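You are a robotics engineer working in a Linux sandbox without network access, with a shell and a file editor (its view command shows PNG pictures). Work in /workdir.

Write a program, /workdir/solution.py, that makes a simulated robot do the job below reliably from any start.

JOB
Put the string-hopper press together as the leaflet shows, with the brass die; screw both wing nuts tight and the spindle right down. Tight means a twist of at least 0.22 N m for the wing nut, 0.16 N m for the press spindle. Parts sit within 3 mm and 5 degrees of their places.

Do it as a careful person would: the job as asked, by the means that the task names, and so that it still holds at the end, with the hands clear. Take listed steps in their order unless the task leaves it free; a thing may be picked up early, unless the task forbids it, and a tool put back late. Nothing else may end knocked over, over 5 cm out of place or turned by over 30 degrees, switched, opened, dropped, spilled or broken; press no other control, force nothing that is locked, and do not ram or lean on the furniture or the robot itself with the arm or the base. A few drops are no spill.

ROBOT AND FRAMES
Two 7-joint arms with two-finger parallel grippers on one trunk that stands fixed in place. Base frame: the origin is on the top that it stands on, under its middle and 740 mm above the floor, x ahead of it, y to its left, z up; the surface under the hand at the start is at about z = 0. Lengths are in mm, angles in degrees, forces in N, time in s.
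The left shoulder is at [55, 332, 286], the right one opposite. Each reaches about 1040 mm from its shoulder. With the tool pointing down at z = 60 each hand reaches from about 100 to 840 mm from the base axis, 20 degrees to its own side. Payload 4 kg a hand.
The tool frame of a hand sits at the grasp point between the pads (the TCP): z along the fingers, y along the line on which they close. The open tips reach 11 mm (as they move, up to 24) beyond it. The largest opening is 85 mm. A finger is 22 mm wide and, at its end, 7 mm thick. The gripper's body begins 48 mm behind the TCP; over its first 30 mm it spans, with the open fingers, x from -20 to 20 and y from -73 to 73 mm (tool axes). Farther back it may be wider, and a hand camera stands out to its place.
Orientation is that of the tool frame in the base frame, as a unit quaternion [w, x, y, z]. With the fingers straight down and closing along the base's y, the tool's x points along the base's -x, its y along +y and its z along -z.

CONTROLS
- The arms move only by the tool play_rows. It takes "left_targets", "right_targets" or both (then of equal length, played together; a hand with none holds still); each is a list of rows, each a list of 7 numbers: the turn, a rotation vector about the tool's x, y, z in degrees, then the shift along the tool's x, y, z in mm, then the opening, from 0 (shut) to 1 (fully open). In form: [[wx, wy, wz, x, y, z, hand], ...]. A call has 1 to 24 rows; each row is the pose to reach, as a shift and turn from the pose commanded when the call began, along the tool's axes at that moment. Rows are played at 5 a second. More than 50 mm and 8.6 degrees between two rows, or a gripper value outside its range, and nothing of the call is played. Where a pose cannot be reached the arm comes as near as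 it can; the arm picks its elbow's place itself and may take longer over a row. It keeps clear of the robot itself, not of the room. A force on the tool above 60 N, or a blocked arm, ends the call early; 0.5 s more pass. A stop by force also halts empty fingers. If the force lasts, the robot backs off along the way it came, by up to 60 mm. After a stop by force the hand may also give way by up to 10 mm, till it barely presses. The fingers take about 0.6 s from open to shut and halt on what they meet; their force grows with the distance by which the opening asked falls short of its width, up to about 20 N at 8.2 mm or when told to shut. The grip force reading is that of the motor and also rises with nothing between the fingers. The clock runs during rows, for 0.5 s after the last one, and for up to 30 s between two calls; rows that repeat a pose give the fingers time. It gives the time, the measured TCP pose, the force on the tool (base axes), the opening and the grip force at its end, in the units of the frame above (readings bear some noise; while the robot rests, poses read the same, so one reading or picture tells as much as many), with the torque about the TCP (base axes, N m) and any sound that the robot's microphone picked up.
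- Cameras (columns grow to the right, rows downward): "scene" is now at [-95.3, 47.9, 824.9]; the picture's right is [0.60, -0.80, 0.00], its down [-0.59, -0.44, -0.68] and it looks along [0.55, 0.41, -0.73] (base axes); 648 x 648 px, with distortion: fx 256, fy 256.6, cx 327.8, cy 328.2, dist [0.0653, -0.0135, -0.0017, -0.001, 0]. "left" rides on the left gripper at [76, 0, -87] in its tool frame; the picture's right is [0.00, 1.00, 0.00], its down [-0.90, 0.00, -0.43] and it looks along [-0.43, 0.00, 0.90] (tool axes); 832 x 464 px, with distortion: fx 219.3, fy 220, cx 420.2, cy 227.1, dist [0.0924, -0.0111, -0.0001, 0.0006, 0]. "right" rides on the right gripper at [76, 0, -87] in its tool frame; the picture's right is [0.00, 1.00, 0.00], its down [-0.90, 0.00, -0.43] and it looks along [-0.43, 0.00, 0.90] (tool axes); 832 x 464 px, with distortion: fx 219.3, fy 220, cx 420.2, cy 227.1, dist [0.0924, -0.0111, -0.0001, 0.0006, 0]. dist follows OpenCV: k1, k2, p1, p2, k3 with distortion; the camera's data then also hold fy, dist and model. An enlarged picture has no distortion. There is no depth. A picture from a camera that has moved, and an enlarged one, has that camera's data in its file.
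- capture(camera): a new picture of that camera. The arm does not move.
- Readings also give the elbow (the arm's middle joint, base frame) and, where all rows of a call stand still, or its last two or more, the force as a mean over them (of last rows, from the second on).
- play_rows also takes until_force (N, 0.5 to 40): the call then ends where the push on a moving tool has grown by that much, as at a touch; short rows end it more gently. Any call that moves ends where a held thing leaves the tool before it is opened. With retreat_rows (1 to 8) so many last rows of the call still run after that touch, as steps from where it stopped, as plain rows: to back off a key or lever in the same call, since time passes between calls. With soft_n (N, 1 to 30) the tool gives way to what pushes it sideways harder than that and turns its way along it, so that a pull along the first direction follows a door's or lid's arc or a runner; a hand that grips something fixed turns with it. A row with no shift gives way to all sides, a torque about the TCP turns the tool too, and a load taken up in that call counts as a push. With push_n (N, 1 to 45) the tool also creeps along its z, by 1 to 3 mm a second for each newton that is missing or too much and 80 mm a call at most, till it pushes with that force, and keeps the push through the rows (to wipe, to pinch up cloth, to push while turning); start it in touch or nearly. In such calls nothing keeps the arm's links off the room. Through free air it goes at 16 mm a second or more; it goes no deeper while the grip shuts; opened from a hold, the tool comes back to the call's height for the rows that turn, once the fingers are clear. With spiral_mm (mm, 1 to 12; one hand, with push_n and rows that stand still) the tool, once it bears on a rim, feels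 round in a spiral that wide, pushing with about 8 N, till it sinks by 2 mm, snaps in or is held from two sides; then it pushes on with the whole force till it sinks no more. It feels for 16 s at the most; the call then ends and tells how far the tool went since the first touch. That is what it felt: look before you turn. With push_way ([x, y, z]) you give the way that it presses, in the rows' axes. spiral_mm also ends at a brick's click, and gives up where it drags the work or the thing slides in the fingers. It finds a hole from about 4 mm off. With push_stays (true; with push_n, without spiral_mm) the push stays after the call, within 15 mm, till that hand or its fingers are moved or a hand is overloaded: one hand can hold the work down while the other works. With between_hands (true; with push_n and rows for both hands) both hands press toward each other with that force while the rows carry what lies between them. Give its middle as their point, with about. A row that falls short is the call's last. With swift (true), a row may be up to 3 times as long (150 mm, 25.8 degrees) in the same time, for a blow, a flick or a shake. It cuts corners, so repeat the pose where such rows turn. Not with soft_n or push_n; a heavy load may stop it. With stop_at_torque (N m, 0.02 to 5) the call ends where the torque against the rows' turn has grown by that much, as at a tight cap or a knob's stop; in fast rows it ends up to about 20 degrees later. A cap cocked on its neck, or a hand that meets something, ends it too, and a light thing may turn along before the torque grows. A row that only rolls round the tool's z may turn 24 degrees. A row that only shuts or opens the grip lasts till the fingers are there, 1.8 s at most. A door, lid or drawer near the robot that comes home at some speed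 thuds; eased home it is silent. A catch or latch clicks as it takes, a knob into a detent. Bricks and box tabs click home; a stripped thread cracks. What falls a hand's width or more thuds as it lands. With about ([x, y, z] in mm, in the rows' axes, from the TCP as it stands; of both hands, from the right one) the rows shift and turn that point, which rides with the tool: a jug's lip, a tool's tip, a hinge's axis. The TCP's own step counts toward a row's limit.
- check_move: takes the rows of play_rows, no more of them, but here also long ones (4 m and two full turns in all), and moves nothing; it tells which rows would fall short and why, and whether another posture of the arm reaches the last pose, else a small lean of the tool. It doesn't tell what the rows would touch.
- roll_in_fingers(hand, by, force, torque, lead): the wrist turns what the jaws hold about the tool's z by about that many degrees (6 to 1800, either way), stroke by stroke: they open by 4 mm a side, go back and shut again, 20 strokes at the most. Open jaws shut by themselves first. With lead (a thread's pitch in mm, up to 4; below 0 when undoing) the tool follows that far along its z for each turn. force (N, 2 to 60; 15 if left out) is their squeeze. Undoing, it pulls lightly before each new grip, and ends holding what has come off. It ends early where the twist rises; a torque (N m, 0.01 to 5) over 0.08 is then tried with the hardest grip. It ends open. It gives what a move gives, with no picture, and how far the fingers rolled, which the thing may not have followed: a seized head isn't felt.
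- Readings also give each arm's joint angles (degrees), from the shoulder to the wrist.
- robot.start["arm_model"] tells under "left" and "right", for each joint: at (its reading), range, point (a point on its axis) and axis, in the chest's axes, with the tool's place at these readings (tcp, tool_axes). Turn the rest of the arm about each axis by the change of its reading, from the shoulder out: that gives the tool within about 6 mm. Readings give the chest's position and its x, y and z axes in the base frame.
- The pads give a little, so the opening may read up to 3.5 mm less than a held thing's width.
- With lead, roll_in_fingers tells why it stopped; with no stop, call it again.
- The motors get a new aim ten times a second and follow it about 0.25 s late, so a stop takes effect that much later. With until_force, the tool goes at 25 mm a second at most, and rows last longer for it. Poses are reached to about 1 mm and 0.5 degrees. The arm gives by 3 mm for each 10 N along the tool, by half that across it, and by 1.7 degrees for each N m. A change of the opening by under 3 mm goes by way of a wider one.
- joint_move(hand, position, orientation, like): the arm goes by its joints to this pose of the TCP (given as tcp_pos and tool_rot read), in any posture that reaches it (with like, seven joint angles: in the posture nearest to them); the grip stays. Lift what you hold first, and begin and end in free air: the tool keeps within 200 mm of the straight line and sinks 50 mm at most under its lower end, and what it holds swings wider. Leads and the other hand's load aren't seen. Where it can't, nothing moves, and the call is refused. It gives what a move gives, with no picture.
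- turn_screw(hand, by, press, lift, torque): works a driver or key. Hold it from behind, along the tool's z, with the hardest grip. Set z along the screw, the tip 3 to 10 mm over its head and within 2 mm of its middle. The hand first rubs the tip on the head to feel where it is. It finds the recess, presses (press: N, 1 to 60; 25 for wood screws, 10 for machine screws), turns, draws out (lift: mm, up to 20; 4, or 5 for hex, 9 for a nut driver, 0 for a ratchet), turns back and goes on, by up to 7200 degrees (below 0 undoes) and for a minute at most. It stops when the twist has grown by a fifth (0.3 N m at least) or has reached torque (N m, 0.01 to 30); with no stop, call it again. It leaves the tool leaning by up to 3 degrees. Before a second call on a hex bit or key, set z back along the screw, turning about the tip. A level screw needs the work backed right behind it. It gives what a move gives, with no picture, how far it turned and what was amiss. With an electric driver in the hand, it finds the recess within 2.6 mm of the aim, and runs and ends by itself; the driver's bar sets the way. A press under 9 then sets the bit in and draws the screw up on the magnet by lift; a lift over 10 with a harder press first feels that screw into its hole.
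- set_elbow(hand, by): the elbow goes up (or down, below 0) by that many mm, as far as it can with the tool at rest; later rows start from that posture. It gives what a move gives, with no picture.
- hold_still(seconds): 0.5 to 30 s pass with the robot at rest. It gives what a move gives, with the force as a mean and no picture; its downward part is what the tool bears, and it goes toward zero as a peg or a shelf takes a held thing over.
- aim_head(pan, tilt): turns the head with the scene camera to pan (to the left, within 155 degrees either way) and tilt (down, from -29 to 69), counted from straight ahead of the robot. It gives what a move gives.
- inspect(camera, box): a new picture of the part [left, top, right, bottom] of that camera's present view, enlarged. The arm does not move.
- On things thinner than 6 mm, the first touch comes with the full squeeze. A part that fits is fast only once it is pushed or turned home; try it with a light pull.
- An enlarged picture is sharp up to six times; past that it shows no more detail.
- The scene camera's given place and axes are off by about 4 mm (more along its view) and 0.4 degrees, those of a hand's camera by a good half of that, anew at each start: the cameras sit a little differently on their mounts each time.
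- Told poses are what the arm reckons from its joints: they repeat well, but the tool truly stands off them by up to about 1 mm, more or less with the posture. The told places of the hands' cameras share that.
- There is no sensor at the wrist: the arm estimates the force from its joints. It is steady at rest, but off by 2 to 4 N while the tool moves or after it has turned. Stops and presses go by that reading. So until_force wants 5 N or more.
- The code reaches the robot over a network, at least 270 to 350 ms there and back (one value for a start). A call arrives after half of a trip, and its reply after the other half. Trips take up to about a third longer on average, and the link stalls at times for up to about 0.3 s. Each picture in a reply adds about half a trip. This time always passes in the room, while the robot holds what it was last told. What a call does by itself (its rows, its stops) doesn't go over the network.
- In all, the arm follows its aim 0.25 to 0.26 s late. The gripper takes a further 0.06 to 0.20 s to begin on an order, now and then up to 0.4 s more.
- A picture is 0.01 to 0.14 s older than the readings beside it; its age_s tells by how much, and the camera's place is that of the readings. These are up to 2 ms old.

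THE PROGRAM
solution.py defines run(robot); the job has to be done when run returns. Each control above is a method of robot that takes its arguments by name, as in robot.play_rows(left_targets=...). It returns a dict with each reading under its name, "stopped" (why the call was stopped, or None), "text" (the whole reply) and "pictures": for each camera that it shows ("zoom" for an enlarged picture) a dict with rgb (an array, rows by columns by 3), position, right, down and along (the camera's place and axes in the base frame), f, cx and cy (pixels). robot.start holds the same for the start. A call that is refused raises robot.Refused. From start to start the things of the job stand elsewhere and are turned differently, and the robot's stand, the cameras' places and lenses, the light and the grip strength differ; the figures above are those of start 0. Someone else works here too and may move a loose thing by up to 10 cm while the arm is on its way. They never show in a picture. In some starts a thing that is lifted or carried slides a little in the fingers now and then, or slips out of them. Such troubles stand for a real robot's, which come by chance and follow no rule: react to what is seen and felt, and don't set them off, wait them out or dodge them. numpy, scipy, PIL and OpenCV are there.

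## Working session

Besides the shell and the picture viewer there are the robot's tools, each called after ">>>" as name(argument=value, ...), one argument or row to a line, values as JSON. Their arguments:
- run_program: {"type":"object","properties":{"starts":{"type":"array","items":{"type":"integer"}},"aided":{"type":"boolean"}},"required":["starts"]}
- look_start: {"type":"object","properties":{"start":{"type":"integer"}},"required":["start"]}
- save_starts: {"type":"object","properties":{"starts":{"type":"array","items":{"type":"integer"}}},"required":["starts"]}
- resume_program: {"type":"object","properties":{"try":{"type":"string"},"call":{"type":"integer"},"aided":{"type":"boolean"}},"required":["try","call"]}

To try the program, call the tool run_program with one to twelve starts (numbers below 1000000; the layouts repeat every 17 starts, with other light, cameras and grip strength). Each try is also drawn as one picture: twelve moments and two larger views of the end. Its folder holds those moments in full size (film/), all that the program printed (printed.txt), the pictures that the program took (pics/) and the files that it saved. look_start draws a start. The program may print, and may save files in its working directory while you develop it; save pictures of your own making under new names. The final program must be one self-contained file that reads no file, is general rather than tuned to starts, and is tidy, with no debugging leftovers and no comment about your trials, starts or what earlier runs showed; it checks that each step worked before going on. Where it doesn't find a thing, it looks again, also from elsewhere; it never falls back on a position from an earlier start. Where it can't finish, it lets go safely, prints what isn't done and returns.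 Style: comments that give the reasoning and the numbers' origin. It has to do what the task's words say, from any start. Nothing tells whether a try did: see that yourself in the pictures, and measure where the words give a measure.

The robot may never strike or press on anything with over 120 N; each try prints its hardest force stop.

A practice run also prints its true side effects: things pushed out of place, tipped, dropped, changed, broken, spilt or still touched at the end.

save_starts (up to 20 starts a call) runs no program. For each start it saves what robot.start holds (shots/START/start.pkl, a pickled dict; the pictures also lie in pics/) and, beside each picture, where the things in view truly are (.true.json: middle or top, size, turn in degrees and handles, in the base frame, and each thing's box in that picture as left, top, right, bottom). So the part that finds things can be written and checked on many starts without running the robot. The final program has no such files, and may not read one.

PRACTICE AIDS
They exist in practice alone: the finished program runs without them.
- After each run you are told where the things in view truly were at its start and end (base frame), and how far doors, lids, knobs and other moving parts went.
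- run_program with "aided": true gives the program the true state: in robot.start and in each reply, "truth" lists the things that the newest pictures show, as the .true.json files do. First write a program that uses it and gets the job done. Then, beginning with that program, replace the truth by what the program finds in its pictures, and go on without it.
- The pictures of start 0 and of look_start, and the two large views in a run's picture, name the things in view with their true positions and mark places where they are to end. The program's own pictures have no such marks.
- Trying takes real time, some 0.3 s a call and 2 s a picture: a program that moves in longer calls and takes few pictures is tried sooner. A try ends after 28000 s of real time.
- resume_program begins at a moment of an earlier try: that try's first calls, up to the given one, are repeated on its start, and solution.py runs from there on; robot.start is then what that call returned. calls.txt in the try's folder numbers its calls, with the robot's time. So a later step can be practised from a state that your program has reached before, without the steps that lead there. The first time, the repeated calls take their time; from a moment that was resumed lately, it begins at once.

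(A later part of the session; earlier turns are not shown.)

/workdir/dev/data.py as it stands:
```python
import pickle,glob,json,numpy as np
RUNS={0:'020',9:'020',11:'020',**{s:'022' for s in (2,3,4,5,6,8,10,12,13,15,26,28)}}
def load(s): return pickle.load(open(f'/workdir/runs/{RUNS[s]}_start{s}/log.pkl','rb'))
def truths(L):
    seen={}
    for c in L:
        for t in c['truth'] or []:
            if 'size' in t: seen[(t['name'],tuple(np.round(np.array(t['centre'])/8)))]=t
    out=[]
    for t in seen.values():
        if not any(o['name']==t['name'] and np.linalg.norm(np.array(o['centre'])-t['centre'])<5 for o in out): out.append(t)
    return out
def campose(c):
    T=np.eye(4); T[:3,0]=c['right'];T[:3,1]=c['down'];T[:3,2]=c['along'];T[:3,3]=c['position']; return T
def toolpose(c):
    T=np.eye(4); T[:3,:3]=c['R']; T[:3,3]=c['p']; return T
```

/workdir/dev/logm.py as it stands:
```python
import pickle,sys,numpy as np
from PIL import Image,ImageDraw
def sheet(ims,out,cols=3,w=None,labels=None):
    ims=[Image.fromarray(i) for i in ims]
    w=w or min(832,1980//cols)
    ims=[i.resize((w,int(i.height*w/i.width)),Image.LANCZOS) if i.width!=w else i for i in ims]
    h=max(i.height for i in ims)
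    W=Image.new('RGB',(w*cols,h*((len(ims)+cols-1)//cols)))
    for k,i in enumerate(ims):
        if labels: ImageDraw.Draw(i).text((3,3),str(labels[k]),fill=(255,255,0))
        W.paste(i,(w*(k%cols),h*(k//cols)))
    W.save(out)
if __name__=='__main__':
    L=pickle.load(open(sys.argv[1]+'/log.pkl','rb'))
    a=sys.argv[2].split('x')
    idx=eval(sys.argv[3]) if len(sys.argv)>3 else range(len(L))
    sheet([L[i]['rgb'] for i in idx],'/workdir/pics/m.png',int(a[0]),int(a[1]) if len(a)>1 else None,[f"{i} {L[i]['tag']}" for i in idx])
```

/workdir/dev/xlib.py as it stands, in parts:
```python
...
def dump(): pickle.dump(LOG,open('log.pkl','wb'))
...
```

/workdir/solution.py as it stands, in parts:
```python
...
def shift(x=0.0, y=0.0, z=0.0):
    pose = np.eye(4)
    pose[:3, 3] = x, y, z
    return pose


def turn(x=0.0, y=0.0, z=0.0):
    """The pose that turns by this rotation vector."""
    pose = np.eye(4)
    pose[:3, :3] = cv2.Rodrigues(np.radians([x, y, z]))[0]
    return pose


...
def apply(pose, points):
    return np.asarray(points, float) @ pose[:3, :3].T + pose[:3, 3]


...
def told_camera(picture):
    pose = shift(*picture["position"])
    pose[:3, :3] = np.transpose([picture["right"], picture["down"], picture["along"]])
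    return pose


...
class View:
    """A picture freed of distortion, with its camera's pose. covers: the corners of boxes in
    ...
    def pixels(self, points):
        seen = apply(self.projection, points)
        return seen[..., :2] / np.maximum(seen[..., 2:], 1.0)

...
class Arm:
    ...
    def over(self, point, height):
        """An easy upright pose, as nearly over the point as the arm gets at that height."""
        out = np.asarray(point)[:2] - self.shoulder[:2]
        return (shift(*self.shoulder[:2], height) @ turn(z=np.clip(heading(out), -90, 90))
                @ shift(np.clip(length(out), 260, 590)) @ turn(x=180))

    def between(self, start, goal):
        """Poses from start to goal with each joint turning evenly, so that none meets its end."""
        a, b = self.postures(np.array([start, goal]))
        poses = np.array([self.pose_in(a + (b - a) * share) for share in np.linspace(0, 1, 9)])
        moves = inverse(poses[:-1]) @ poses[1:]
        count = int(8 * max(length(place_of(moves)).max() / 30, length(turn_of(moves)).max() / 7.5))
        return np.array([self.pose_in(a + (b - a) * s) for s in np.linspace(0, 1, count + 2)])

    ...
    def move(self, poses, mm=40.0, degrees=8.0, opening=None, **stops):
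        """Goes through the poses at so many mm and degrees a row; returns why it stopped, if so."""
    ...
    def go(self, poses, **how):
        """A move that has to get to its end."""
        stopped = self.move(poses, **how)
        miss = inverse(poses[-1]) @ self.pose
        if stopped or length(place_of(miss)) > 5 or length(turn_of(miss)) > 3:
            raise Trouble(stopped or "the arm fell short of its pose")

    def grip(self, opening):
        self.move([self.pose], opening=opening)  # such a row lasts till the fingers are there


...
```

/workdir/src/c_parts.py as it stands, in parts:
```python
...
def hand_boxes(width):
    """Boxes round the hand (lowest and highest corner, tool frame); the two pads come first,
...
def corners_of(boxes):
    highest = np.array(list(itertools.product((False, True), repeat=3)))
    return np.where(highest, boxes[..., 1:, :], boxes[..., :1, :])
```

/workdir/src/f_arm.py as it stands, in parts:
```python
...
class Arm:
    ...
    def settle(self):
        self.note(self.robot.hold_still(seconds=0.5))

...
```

View /workdir/pics/m.png

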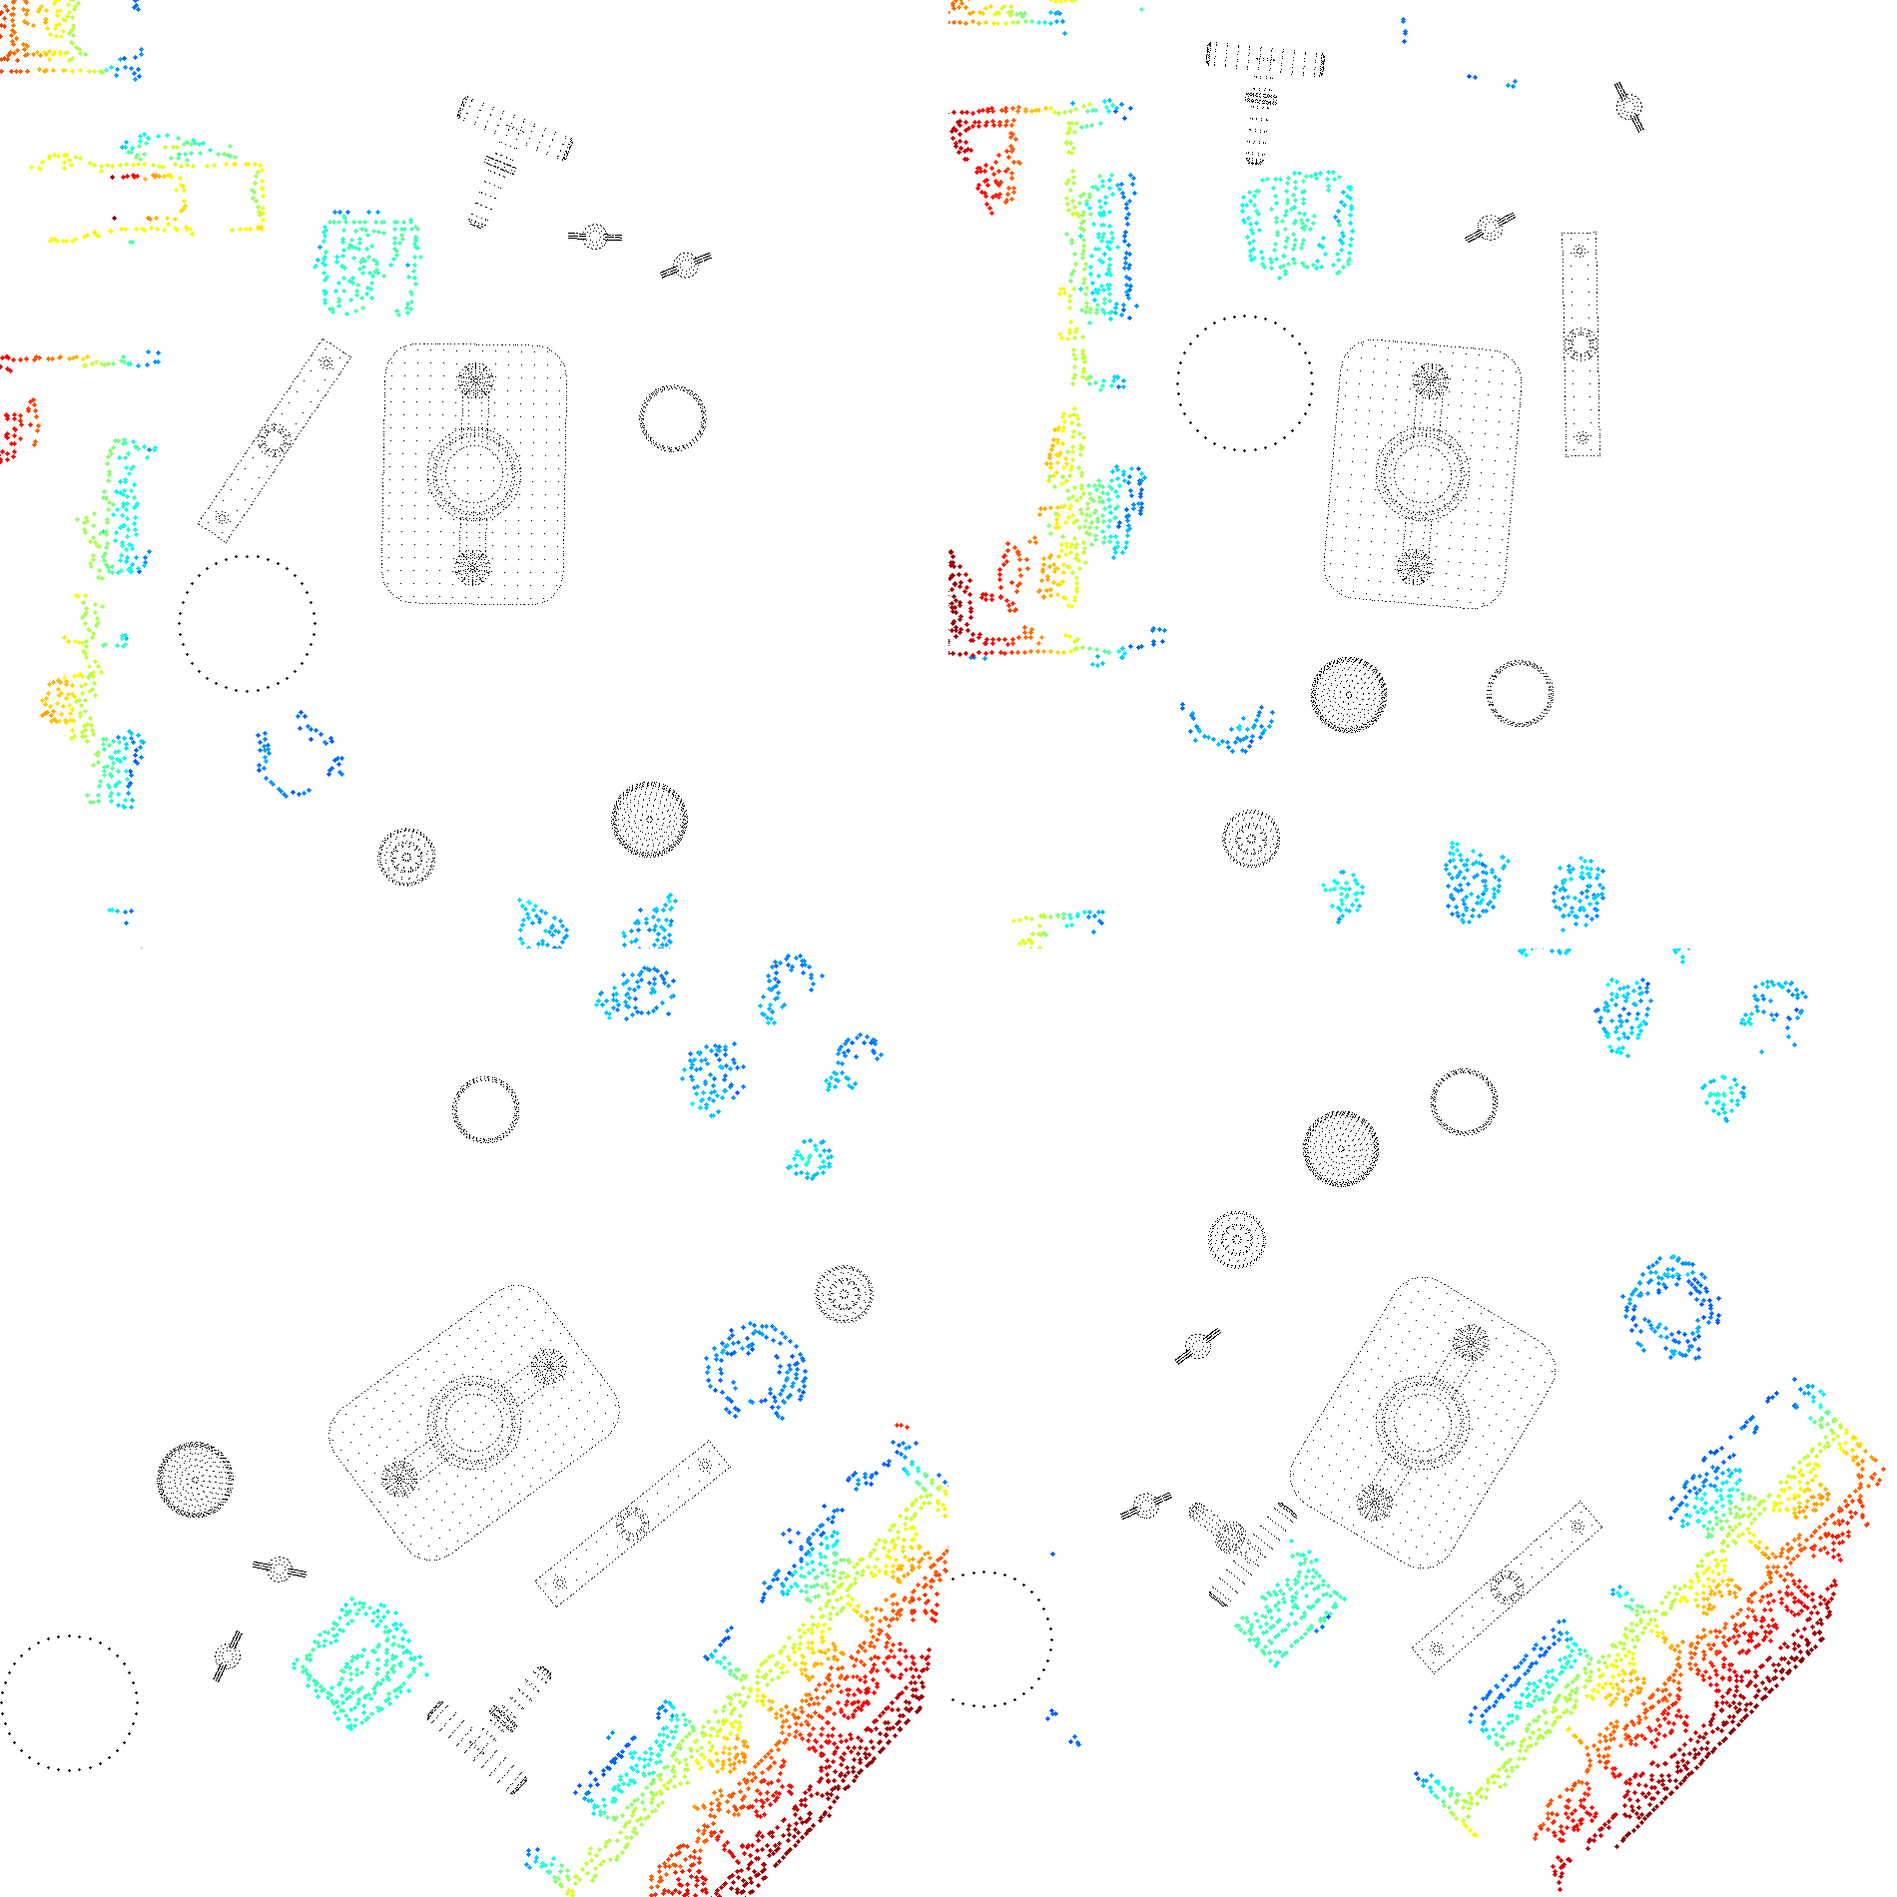

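```bash
cd /workdir && cat dev/z1.py; ls runs/023_start0 runs/023_start0/pics runs/024_start0 runs/024_start0/pics runs/004_start2/pics runs/002_start2/pics runs/006_start2/pics; cat dev/xlib.py; cat dev/y1.py
```

```text
np.set_printoptions(precision=2,suppress=True,linewidth=200)
def run(robot):
    arm=Arm(robot,'left')
    M=inverse(arm.pose)@told_camera(robot.start['pictures']['left'])
    def d(a,b): D=inverse(a)@b; return np.r_[place_of(D),turn_of(D)]
    def step(way):
        arm.go(way); a=arm.pose; q=arm.joints
        c=robot.capture(camera='left'); b=told_camera(c['pictures']['left'])@inverse(M)
        arm.note(robot.hold_still(seconds=.5)); e=arm.pose
        arm.note(robot.hold_still(seconds=2))
        print('c>r',d(way[-1],a),'r>p',d(a,b),'p>s',d(b,e),'s>s',d(e,arm.pose)[:3],arm.joints-q)
    for p in ([440,730],[200,620]):
        s=arm.over(p,360); step(arm.between(arm.pose,s))
        step([s@shift(y=40)]); step([s@shift(x=-40)])
runs/002_start2/pics:
000_left.json
000_left.png
000_right.json
000_right.png
000_scene.json
000_scene.png
001_zoom.json
001_zoom.png
002_zoom.json
002_zoom.png
003_zoom.json
003_zoom.png
004_zoom.json
004_zoom.png
005_zoom.json
005_zoom.png

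runs/004_start2/pics:
000_left.json
000_left.png
000_right.json
000_right.png
000_scene.json
000_scene.png
003_zoom.json
003_zoom.png
004_zoom.json
004_zoom.png
006_zoom.json
006_zoom.png
007_zoom.json
007_zoom.png
008_zoom.json
008_zoom.png
009_zoom.json
009_zoom.png
010_zoom.json
010_zoom.png
013_zoom.json
013_zoom.png
015_zoom.json
015_zoom.png
018_zoom.json
018_zoom.png
020_zoom.json
020_zoom.png
023_zoom.json
023_zoom.png
025_zoom.json
025_zoom.png
028_zoom.json
028_zoom.png

runs/006_start2/pics:
000_left.json
000_left.png
000_right.json
000_right.png
000_scene.json
000_scene.png
003_zoom.json
003_zoom.png
005_zoom.json
005_zoom.png
006_zoom.json
006_zoom.png
007_zoom.json
007_zoom.png
008_zoom.json
008_zoom.png
009_zoom.json
009_zoom.png
010_zoom.json
010_zoom.png
011_zoom.json
011_zoom.png
012_zoom.json
012_zoom.png
013_zoom.json
013_zoom.png
016_zoom.json
016_zoom.png
017_zoom.json
017_zoom.png
018_zoom.json
018_zoom.png
019_zoom.json
019_zoom.png
020_zoom.json
020_zoom.png
021_zoom.json
021_zoom.png
022_zoom.json
022_zoom.png
025_zoom.json
025_zoom.png
026_zoom.json
026_zoom.png
027_zoom.json
027_zoom.png
028_zoom.json
028_zoom.png
029_zoom.json
029_zoom.png
030_zoom.json
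030_zoom.png
031_zoom.json
031_zoom.png
032_zoom.json
032_zoom.png
033_zoom.json
033_zoom.png
034_zoom.json
034_zoom.png
037_zoom.json
037_zoom.png
038_zoom.json
038_zoom.png
039_zoom.json
039_zoom.png
040_zoom.json
040_zoom.png
041_zoom.json
041_zoom.png
042_zoom.json
042_zoom.png
045_zoom.json
045_zoom.png
046_zoom.json
046_zoom.png
047_zoom.json
047_zoom.png

runs/023_start0:
calls.txt
film
film.png
pics
printed.txt
solution.py

runs/023_start0/pics:
000_left.json
000_left.png
000_right.json
000_right.png
000_scene.json
000_scene.png
002_left.json
002_left.png
006_left.json
006_left.png
009_left.json
009_left.png
013_left.json
013_left.png
016_left.json
016_left.png
020_left.json
020_left.png
024_left.json
024_left.png
027_left.json
027_left.png
031_left.json
031_left.png
035_left.json
035_left.png
038_left.json
038_left.png
042_left.json
042_left.png
045_left.json
045_left.png
049_left.json
049_left.png
053_left.json
053_left.png

runs/024_start0:
calls.txt
film
film.png
pics
printed.txt
solution.py

runs/024_start0/pics:
000_left.json
000_left.png
000_right.json
000_right.png
000_scene.json
000_scene.png
002_left.json
002_left.png
007_left.json
007_left.png
012_left.json
012_left.png
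018_left.json
018_left.png
023_left.json
023_left.png
028_left.json
028_left.png
import numpy as np, pickle, cv2
from scipy.spatial.transform import Rotation as Rot
np.set_printoptions(precision=2,suppress=True,linewidth=200)
def q2m(q): return Rot.from_quat([q[1],q[2],q[3],q[0]]).as_matrix()
def m2q(M):
    q=Rot.from_matrix(M).as_quat(); return [float(q[3]),float(q[0]),float(q[1]),float(q[2])]
def rv(v): return Rot.from_rotvec(np.radians(np.asarray(v,float))).as_matrix()
def rotvec(M): return np.degrees(Rot.from_matrix(M).as_rotvec())
def down(yaw,pitch=0): return rv([0,0,yaw])@np.diag([-1.,1,-1])@rv([0,pitch,0])
class Hand:
    def __init__(s,robot,side):
        s.r=robot; s.side=side; s.take(robot.start); s.sync(); s.open=min(1,s.width/85)
    def take(s,r):
        s.last=r; h=s.side
        s.p=np.array(r[h+'_tcp_pos']); s.R=q2m(r[h+'_tool_rot']); s.f=np.array(r[h+'_ft_force']); s.t=np.array(r[h+'_torque']); s.width=r[h+'_width']; s.q=np.array(r[h+'_joint angles']); s.gf=r[h+'_gripper_force']
        return r
    def sync(s): s.cp=s.p.copy(); s.cR=s.R.copy()
    def show(s,tag=''):
        extra=[l for l in s.last['text'].split('\n') if not l.startswith(('left_','right_','time','chest','head'))]
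        print(tag,'t',s.last.get('time'),'p',s.p,'dp',s.p-s.cp,'dR',rotvec(s.R@s.cR.T),'F',s.f,'T',s.t,'w',s.width,s.gf,'q',s.q,'stop',s.last['stopped'],extra)
    def play(s,poses,**kw):
        rows=[[*map(float,rotvec(s.cR.T@R)),*map(float,s.cR.T@(p-s.cp)),float(o)] for p,R,o in poses]
        r=s.take(s.r.play_rows(**{s.side+'_targets':rows},**kw))
        s.open=poses[-1][2]
        if r['stopped'] or kw.get('push_n') or kw.get('soft_n'): s.sync()
        else: s.cp,s.cR=np.array(poses[-1][0],float),poses[-1][1]
        return r
    def go(s,p=None,R=None,o=None,v=40,w=8,hold=0,**kw):
        p=s.cp if p is None else np.array(p,float); R=s.cR if R is None else R; o=s.open if o is None else o
        d=rotvec(s.cR.T@R); n=int(max(1,np.ceil(np.linalg.norm(p-s.cp)/v),np.ceil(np.linalg.norm(d)/w)))
        poses=[(s.cp+(p-s.cp)*i/n,s.cR@rv(d*i/n),o) for i in range(1,n+1)]
        poses+=[poses[-1]]*hold
        for i in range(0,len(poses),22):
            r=s.play(poses[i:i+22],**kw)
            if r['stopped']: break
        return r
    def grip(s,mm): return s.go(o=mm/85,hold=1)
def project(c,P):
    P=np.atleast_2d(np.asarray(P,float))-c['position']
    z=P@c['along']; x=P@c['right']/z; y=P@c['down']/z
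    if 'dist' in c:
        k1,k2,p1,p2,k3=c['dist']; r2=x*x+y*y; k=1+k1*r2+k2*r2*r2
        x,y=x*k+2*p1*x*y+p2*(r2+2*x*x),y*k+p1*(r2+2*y*y)+2*p2*x*y
    return np.c_[c['f']*x+c['cx'],c.get('fy',c['f'])*y+c['cy']]
def handcam(h):
    st=h.r.start if 'cam0' not in h.__dict__ else None
    c=dict(f=219.3,fy=220.,cx=420.2,cy=227.1,dist=[0.0924,-0.0111,-0.0001,0.0006,0])
    c.update(position=h.p+h.R@[76,0,-87],right=h.R@[0,1,0],down=h.R@[-0.903,0,-0.43],along=h.R@[-0.43,0,0.903])
    return c
def zoom(h,P,rad,cam=None,name=None):
    c=cam or handcam(h); P=np.asarray(P,float)
    uv=project(c,P)[0]; r=rad*c['f']/((P-c['position'])@c['along'])
    r=h.r.inspect(camera=name or h.side,box=[max(0,int(uv[0]-r)),max(0,int(uv[1]-r)),min(832,int(uv[0]+r)),min(464,int(uv[1]+r))])
    return r
def truth(r,name): return [t for t in r['truth'] if t['name']==name]
LOG=[]
def keep(h,r,tag):
    c=dict(list(r['pictures'].values())[0]); c.update(tag=tag,p=h.p.copy(),R=h.R.copy(),q=h.q.copy(),width=h.width,side=h.side,truth=r.get('truth'))
    LOG.append(c); return c
def dump(): pickle.dump(LOG,open('log.pkl','wb'))
import atexit; atexit.register(dump)
def tip(w): return 11.4-43.3+np.sqrt(57.15**2-(w/2-5.4)**2)
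def tr(h,*names):
    print('   truth',[(t['name'],t['centre'],t['yaw'],t['tilt'],{k:v for k,v in t.items() if k not in ('name','centre','yaw','tilt','size','box','foot_top_z')}) for t in h.last['truth'] if any(n in t['name'] for n in names)])
def show(s,tag=''):
    extra=[l for l in s.last['text'].split('\n') if not l.startswith(('left_','right_','time','chest','head')) and 'joints allow' not in l]
    print(tag,'t',s.last.get('time'),'p',s.p,'dp',s.p-s.cp,'dR',rotvec(s.R@s.cR.T).round(1),'F',s.f,'T',s.t,'w',s.width,s.gf,'q7',s.q[6],'stop',s.last['stopped'],extra)
Hand.show=show
def look(h,r=45): return keep(h,zoom(h,h.p+h.R@[0,0,15],r),'hand')
def pick(L,xy,yaw,w,zt,name,zup=270):
    L.go([*L.cp[:2],zup]); L.go([*xy,zup],down(yaw),o=min(85,w+20)/85,v=30); L.go([*xy,zt+tip(w)+40]); L.go([*xy,zt+tip(w)],v=8); L.show('at '+name)
    L.go(o=0,hold=3); L.show('grip'); look(L); L.go([*xy,zup],v=25); L.show('up'); look(L); L.take(L.r.hold_still(seconds=.5)); tr(L,name)
def put(L,xy,yaw,w,z,zin,name):
    L.go([*xy,L.cp[2]],down(yaw),v=30); L.go([*xy,z+zin+25],v=20); L.go([*xy,z+zin+4],v=5,hold=1); L.show('over'); look(L)
    L.go([*xy,z-3],v=2,until_force=7); L.show('down'); tr(L,name,'stand')
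def free(L,w,name):
    L.go(o=(w+12)/85,hold=3); L.show('open'); L.go(L.cp+[0,0,40],v=10); look(L); L.take(L.r.hold_still(seconds=.5)); tr(L,name,'stand')
def where(L,name,near,prec=None):
    L.take(L.r.hold_still(seconds=.5))
    ts=[t for t in L.last['truth'] if name in t['name']]
    t=min(ts,key=lambda t:np.linalg.norm(np.array(t['centre'][:2])-near))
    xy=np.array(t['centre'][:2])
    if np.abs(xy-near).max()<.8: xy=np.array(near,float)
    return xy,t
def pick(L,xy,yaw,w,zt,name,zup=280,pitch=0):
    for k in range(3):
        L.go([*L.cp[:2],zup]); L.go([*xy,zup],down(yaw,pitch),o=min(85,w+24)/85,v=30); L.go([*xy,130]); 
        xy,t=where(L,name,xy); print('see',t['name'],t['centre'],t['yaw'],t['tilt']); assert t['tilt']<3
        a=down(yaw,pitch)[:,2]; P=np.array([*xy,zt+11*abs(np.sin(np.radians(pitch)))])-a*tip(w)
        L.go([*P[:2],130]); L.go(P+[0,0,40]); L.go(P,v=8); L.show('at '+name)
        L.go(o=0,hold=3); L.show('grip'); r=L.go([*P[:2],zup],v=20); L.show('up')
        if not r['stopped']: return
def put(L,xy,yaw,w,z,zin,name):
    L.go([*xy,L.cp[2]],down(yaw),v=30); L.go([*xy,z+zin+25],v=20); L.go([*xy,z+zin+4],v=5,hold=1); L.show('over')
    L.go(L.cp+[*(xy-L.p[:2]),0]); L.show('over2')
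    L.go([*L.cp[:2],z-4],v=2,until_force=7); L.show('down'); tr(L,name,'stand')
import time
def run(robot):
    np.set_printoptions(precision=0,suppress=True,linewidth=200)
    arm,idle=Arm(robot,'right'),Arm(robot,'left')
    def chk(a,poses,tag):
        some = [poses[int(i)] for i in np.linspace(0, len(poses) - 1, min(len(poses), ROWS_A_CALL))]
        t=time.time(); r=robot.check_move(**{a.side+'_targets':as_rows(a.pose,some,a.opening)})
        print(tag,poses[-1][:3,3],len(some),round(time.time()-t,1),'s',r['text'][:900],list(r.keys()))
        return 'hand would fall short' not in r['text']
    def fly(a,goal,do=True):
        up=a.pose.copy(); up[2,3]=goal[2,3]
        way=a.between(up,goal); ok=chk(a,way,a.side)
        if do: a.move(way); print('   ',a.pose[:3,3],a.joints,a.postures(a.pose))
    fly(idle,idle.over(idle.shoulder+[300,0,0],420))
    def P(h,r,z): return arm.over(arm.shoulder+apply(turn(z=h),[r,0,0]),z,0,900)
    fly(arm,P(59,377,360))
    for h in (80,90,100,110,120): fly(arm,P(h,260,360),False)
    for h in (-90,-100,-120): fly(arm,P(h,260,360),False)
    fly(arm,P(-30,300,360))
    for r in (220,180,140,100): chk(arm,[P(-30,r,360)],'near')
    for r in (180,140,120,100): chk(arm,[P(-30,r,210)],'near')
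```

```bash
cd /workdir && cat > dev/z2.py <<'EOF'
import pickle
def run(robot):
    arm=Arm(robot,'left'); idle=Arm(robot,'right')
    g=idle.over(idle.shoulder+[100,-300,0],420); idle.go(idle.between(shift(z=60)@idle.pose,g))
    eye=np.array(robot.start['pictures']['scene']['position']); robot.aim_head(pan=0,tilt=38)
    base=shift(350,-20,480)@turn(y=38)@turn(x=90)
    L=[]
    for k,(roll,w) in enumerate(((0,72),(0,33),(45,72),(90,72),(180,19),(270,33))):
        p=base@turn(z=roll)
        if k==0: arm.go([shift(z=100)@arm.pose])
        arm.move(arm.between(arm.pose,p),opening=w); arm.grip(w); arm.settle(); print(arm.joints,arm.width)
        c=robot.capture(camera='scene')['pictures']['scene']; v=View(c,told_camera(c)); u=v.pixels(apply(p,[0,0,-80]))
        z=robot.inspect(camera='scene',box=[int(a) for a in (*(u-62),*(u+62))])['pictures']['zoom']
        L.append((z,arm.pose,arm.width))
    pickle.dump(L,open('log.pkl','wb'))
EOF
cat src/[a-g]_*.py dev/z2.py > solution.py
```

```text
(no output)
```

>>> run_program(
  starts=[0],
  aided=true,
)

```text
start 0: the program ran to its end; ended at 63 s after 36 calls; force stops 0; side effects: none; picture: runs/025_start0/film.png
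truly, at the start (base frame, mm): press stand middle [366.0, 555.0, 97.0], turned 59.0 degrees; brass die middle [234.0, 669.0, 8.0], turned -90.0 degrees; press barrel middle [324.0, 732.0, 28.0], turned -16.0 degrees; wooden piston middle [420.0, 772.0, 36.0], turned -31.0 degrees; press bridge middle [458.0, 406.0, 11.0], turned -146.0 degrees; wing nut middle [105.0, 493.0, 12.0], turned 120.0 degrees; wing nut middle [197.0, 391.0, 12.0], turned 101.0 degrees; press spindle middle [293.0, 274.0, 13.0], turned 10.0 degrees; leaflet middle [218.0, -91.0, 133.0], turned -135.0 degrees; leaflet middle [557.0, 259.0, 133.0], turned -132.0 degrees; spindle holder middle [347.0, 303.0, 26.0], turned -120.0 degrees; brown mailer tuck flap middle [130.0, 39.0, 2.0], turned to -0.0 degrees (shut 90.0, open 0.0); brown mailer left lid wing middle [149.0, 172.0, 2.0], turned to 0.0 degrees (shut 90.0, open 0.0)
truly, at the end (base frame, mm): press stand middle [366.0, 555.0, 97.0], turned 59.0 degrees; brass die middle [234.0, 669.0, 8.0], turned -90.0 degrees; press barrel middle [324.0, 732.0, 28.0], turned -16.0 degrees; wooden piston middle [420.0, 772.0, 36.0], turned -31.0 degrees; press bridge middle [458.0, 406.0, 11.0], turned -146.0 degrees; wing nut middle [105.0, 493.0, 12.0], turned 120.0 degrees; wing nut middle [197.0, 391.0, 12.0], turned 101.0 degrees; press spindle middle [293.0, 274.0, 13.0], turned 10.0 degrees; leaflet middle [218.0, -91.0, 133.0], turned -135.0 degrees
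truly, parts that move: brown mailer tuck flap turns from 90 (shut) to 0 (open) degrees: -0 at the start, -0 to -0 on the way, -0 at the end; brown mailer left lid wing turns from 90 (shut) to 0 (open) degrees: 0 at the start, 0 to 0 on the way, 0 at the end
[-25.9  12.9 -39.3 124.  -93.1  75.5   7.2] 72.3
[-25.8  13.2 -39.3 124.2 -93.2  75.4   7.7] 33.3
[-24.6  12.7 -37.8 124.5 -93.7  75.6  53.2] 72.3
[-23.5  12.4 -36.3 124.2 -93.3  76.2  97.2] 72.3
[ -28.    13.4  -42.   124.2  -93.    74.2 -172. ] 19.2
[-25.6  13.  -39.1 124.2 -93.2  75.2 -82.6] 33.3
```

```bash
cd /workdir && cat > dev/h1.py <<'EOF'
exec(open('/workdir/dev/p0.py').read())
ims=[]
for z,p,w in pickle.load(open('runs/025_start0/log.pkl','rb')):
    v=View(z,told_camera(z)); im=np.uint8(255*(v.rgb/255)**.55)
    im=cv2.resize(im,None,fx=1.5,fy=1.5,interpolation=cv2.INTER_CUBIC)
    for c in apply(p,corners_of(hand_boxes(w))):
        cv2.polylines(im,[cv2.convexHull((1.5*v.pixels(c)).astype(np.int32))],True,(0,255,255),1)
    ims.append(im)
sheet(ims[:4],'/workdir/pics/m.png',2,960)
EOF
python3 dev/h1.py
```

```text
(no output)
```

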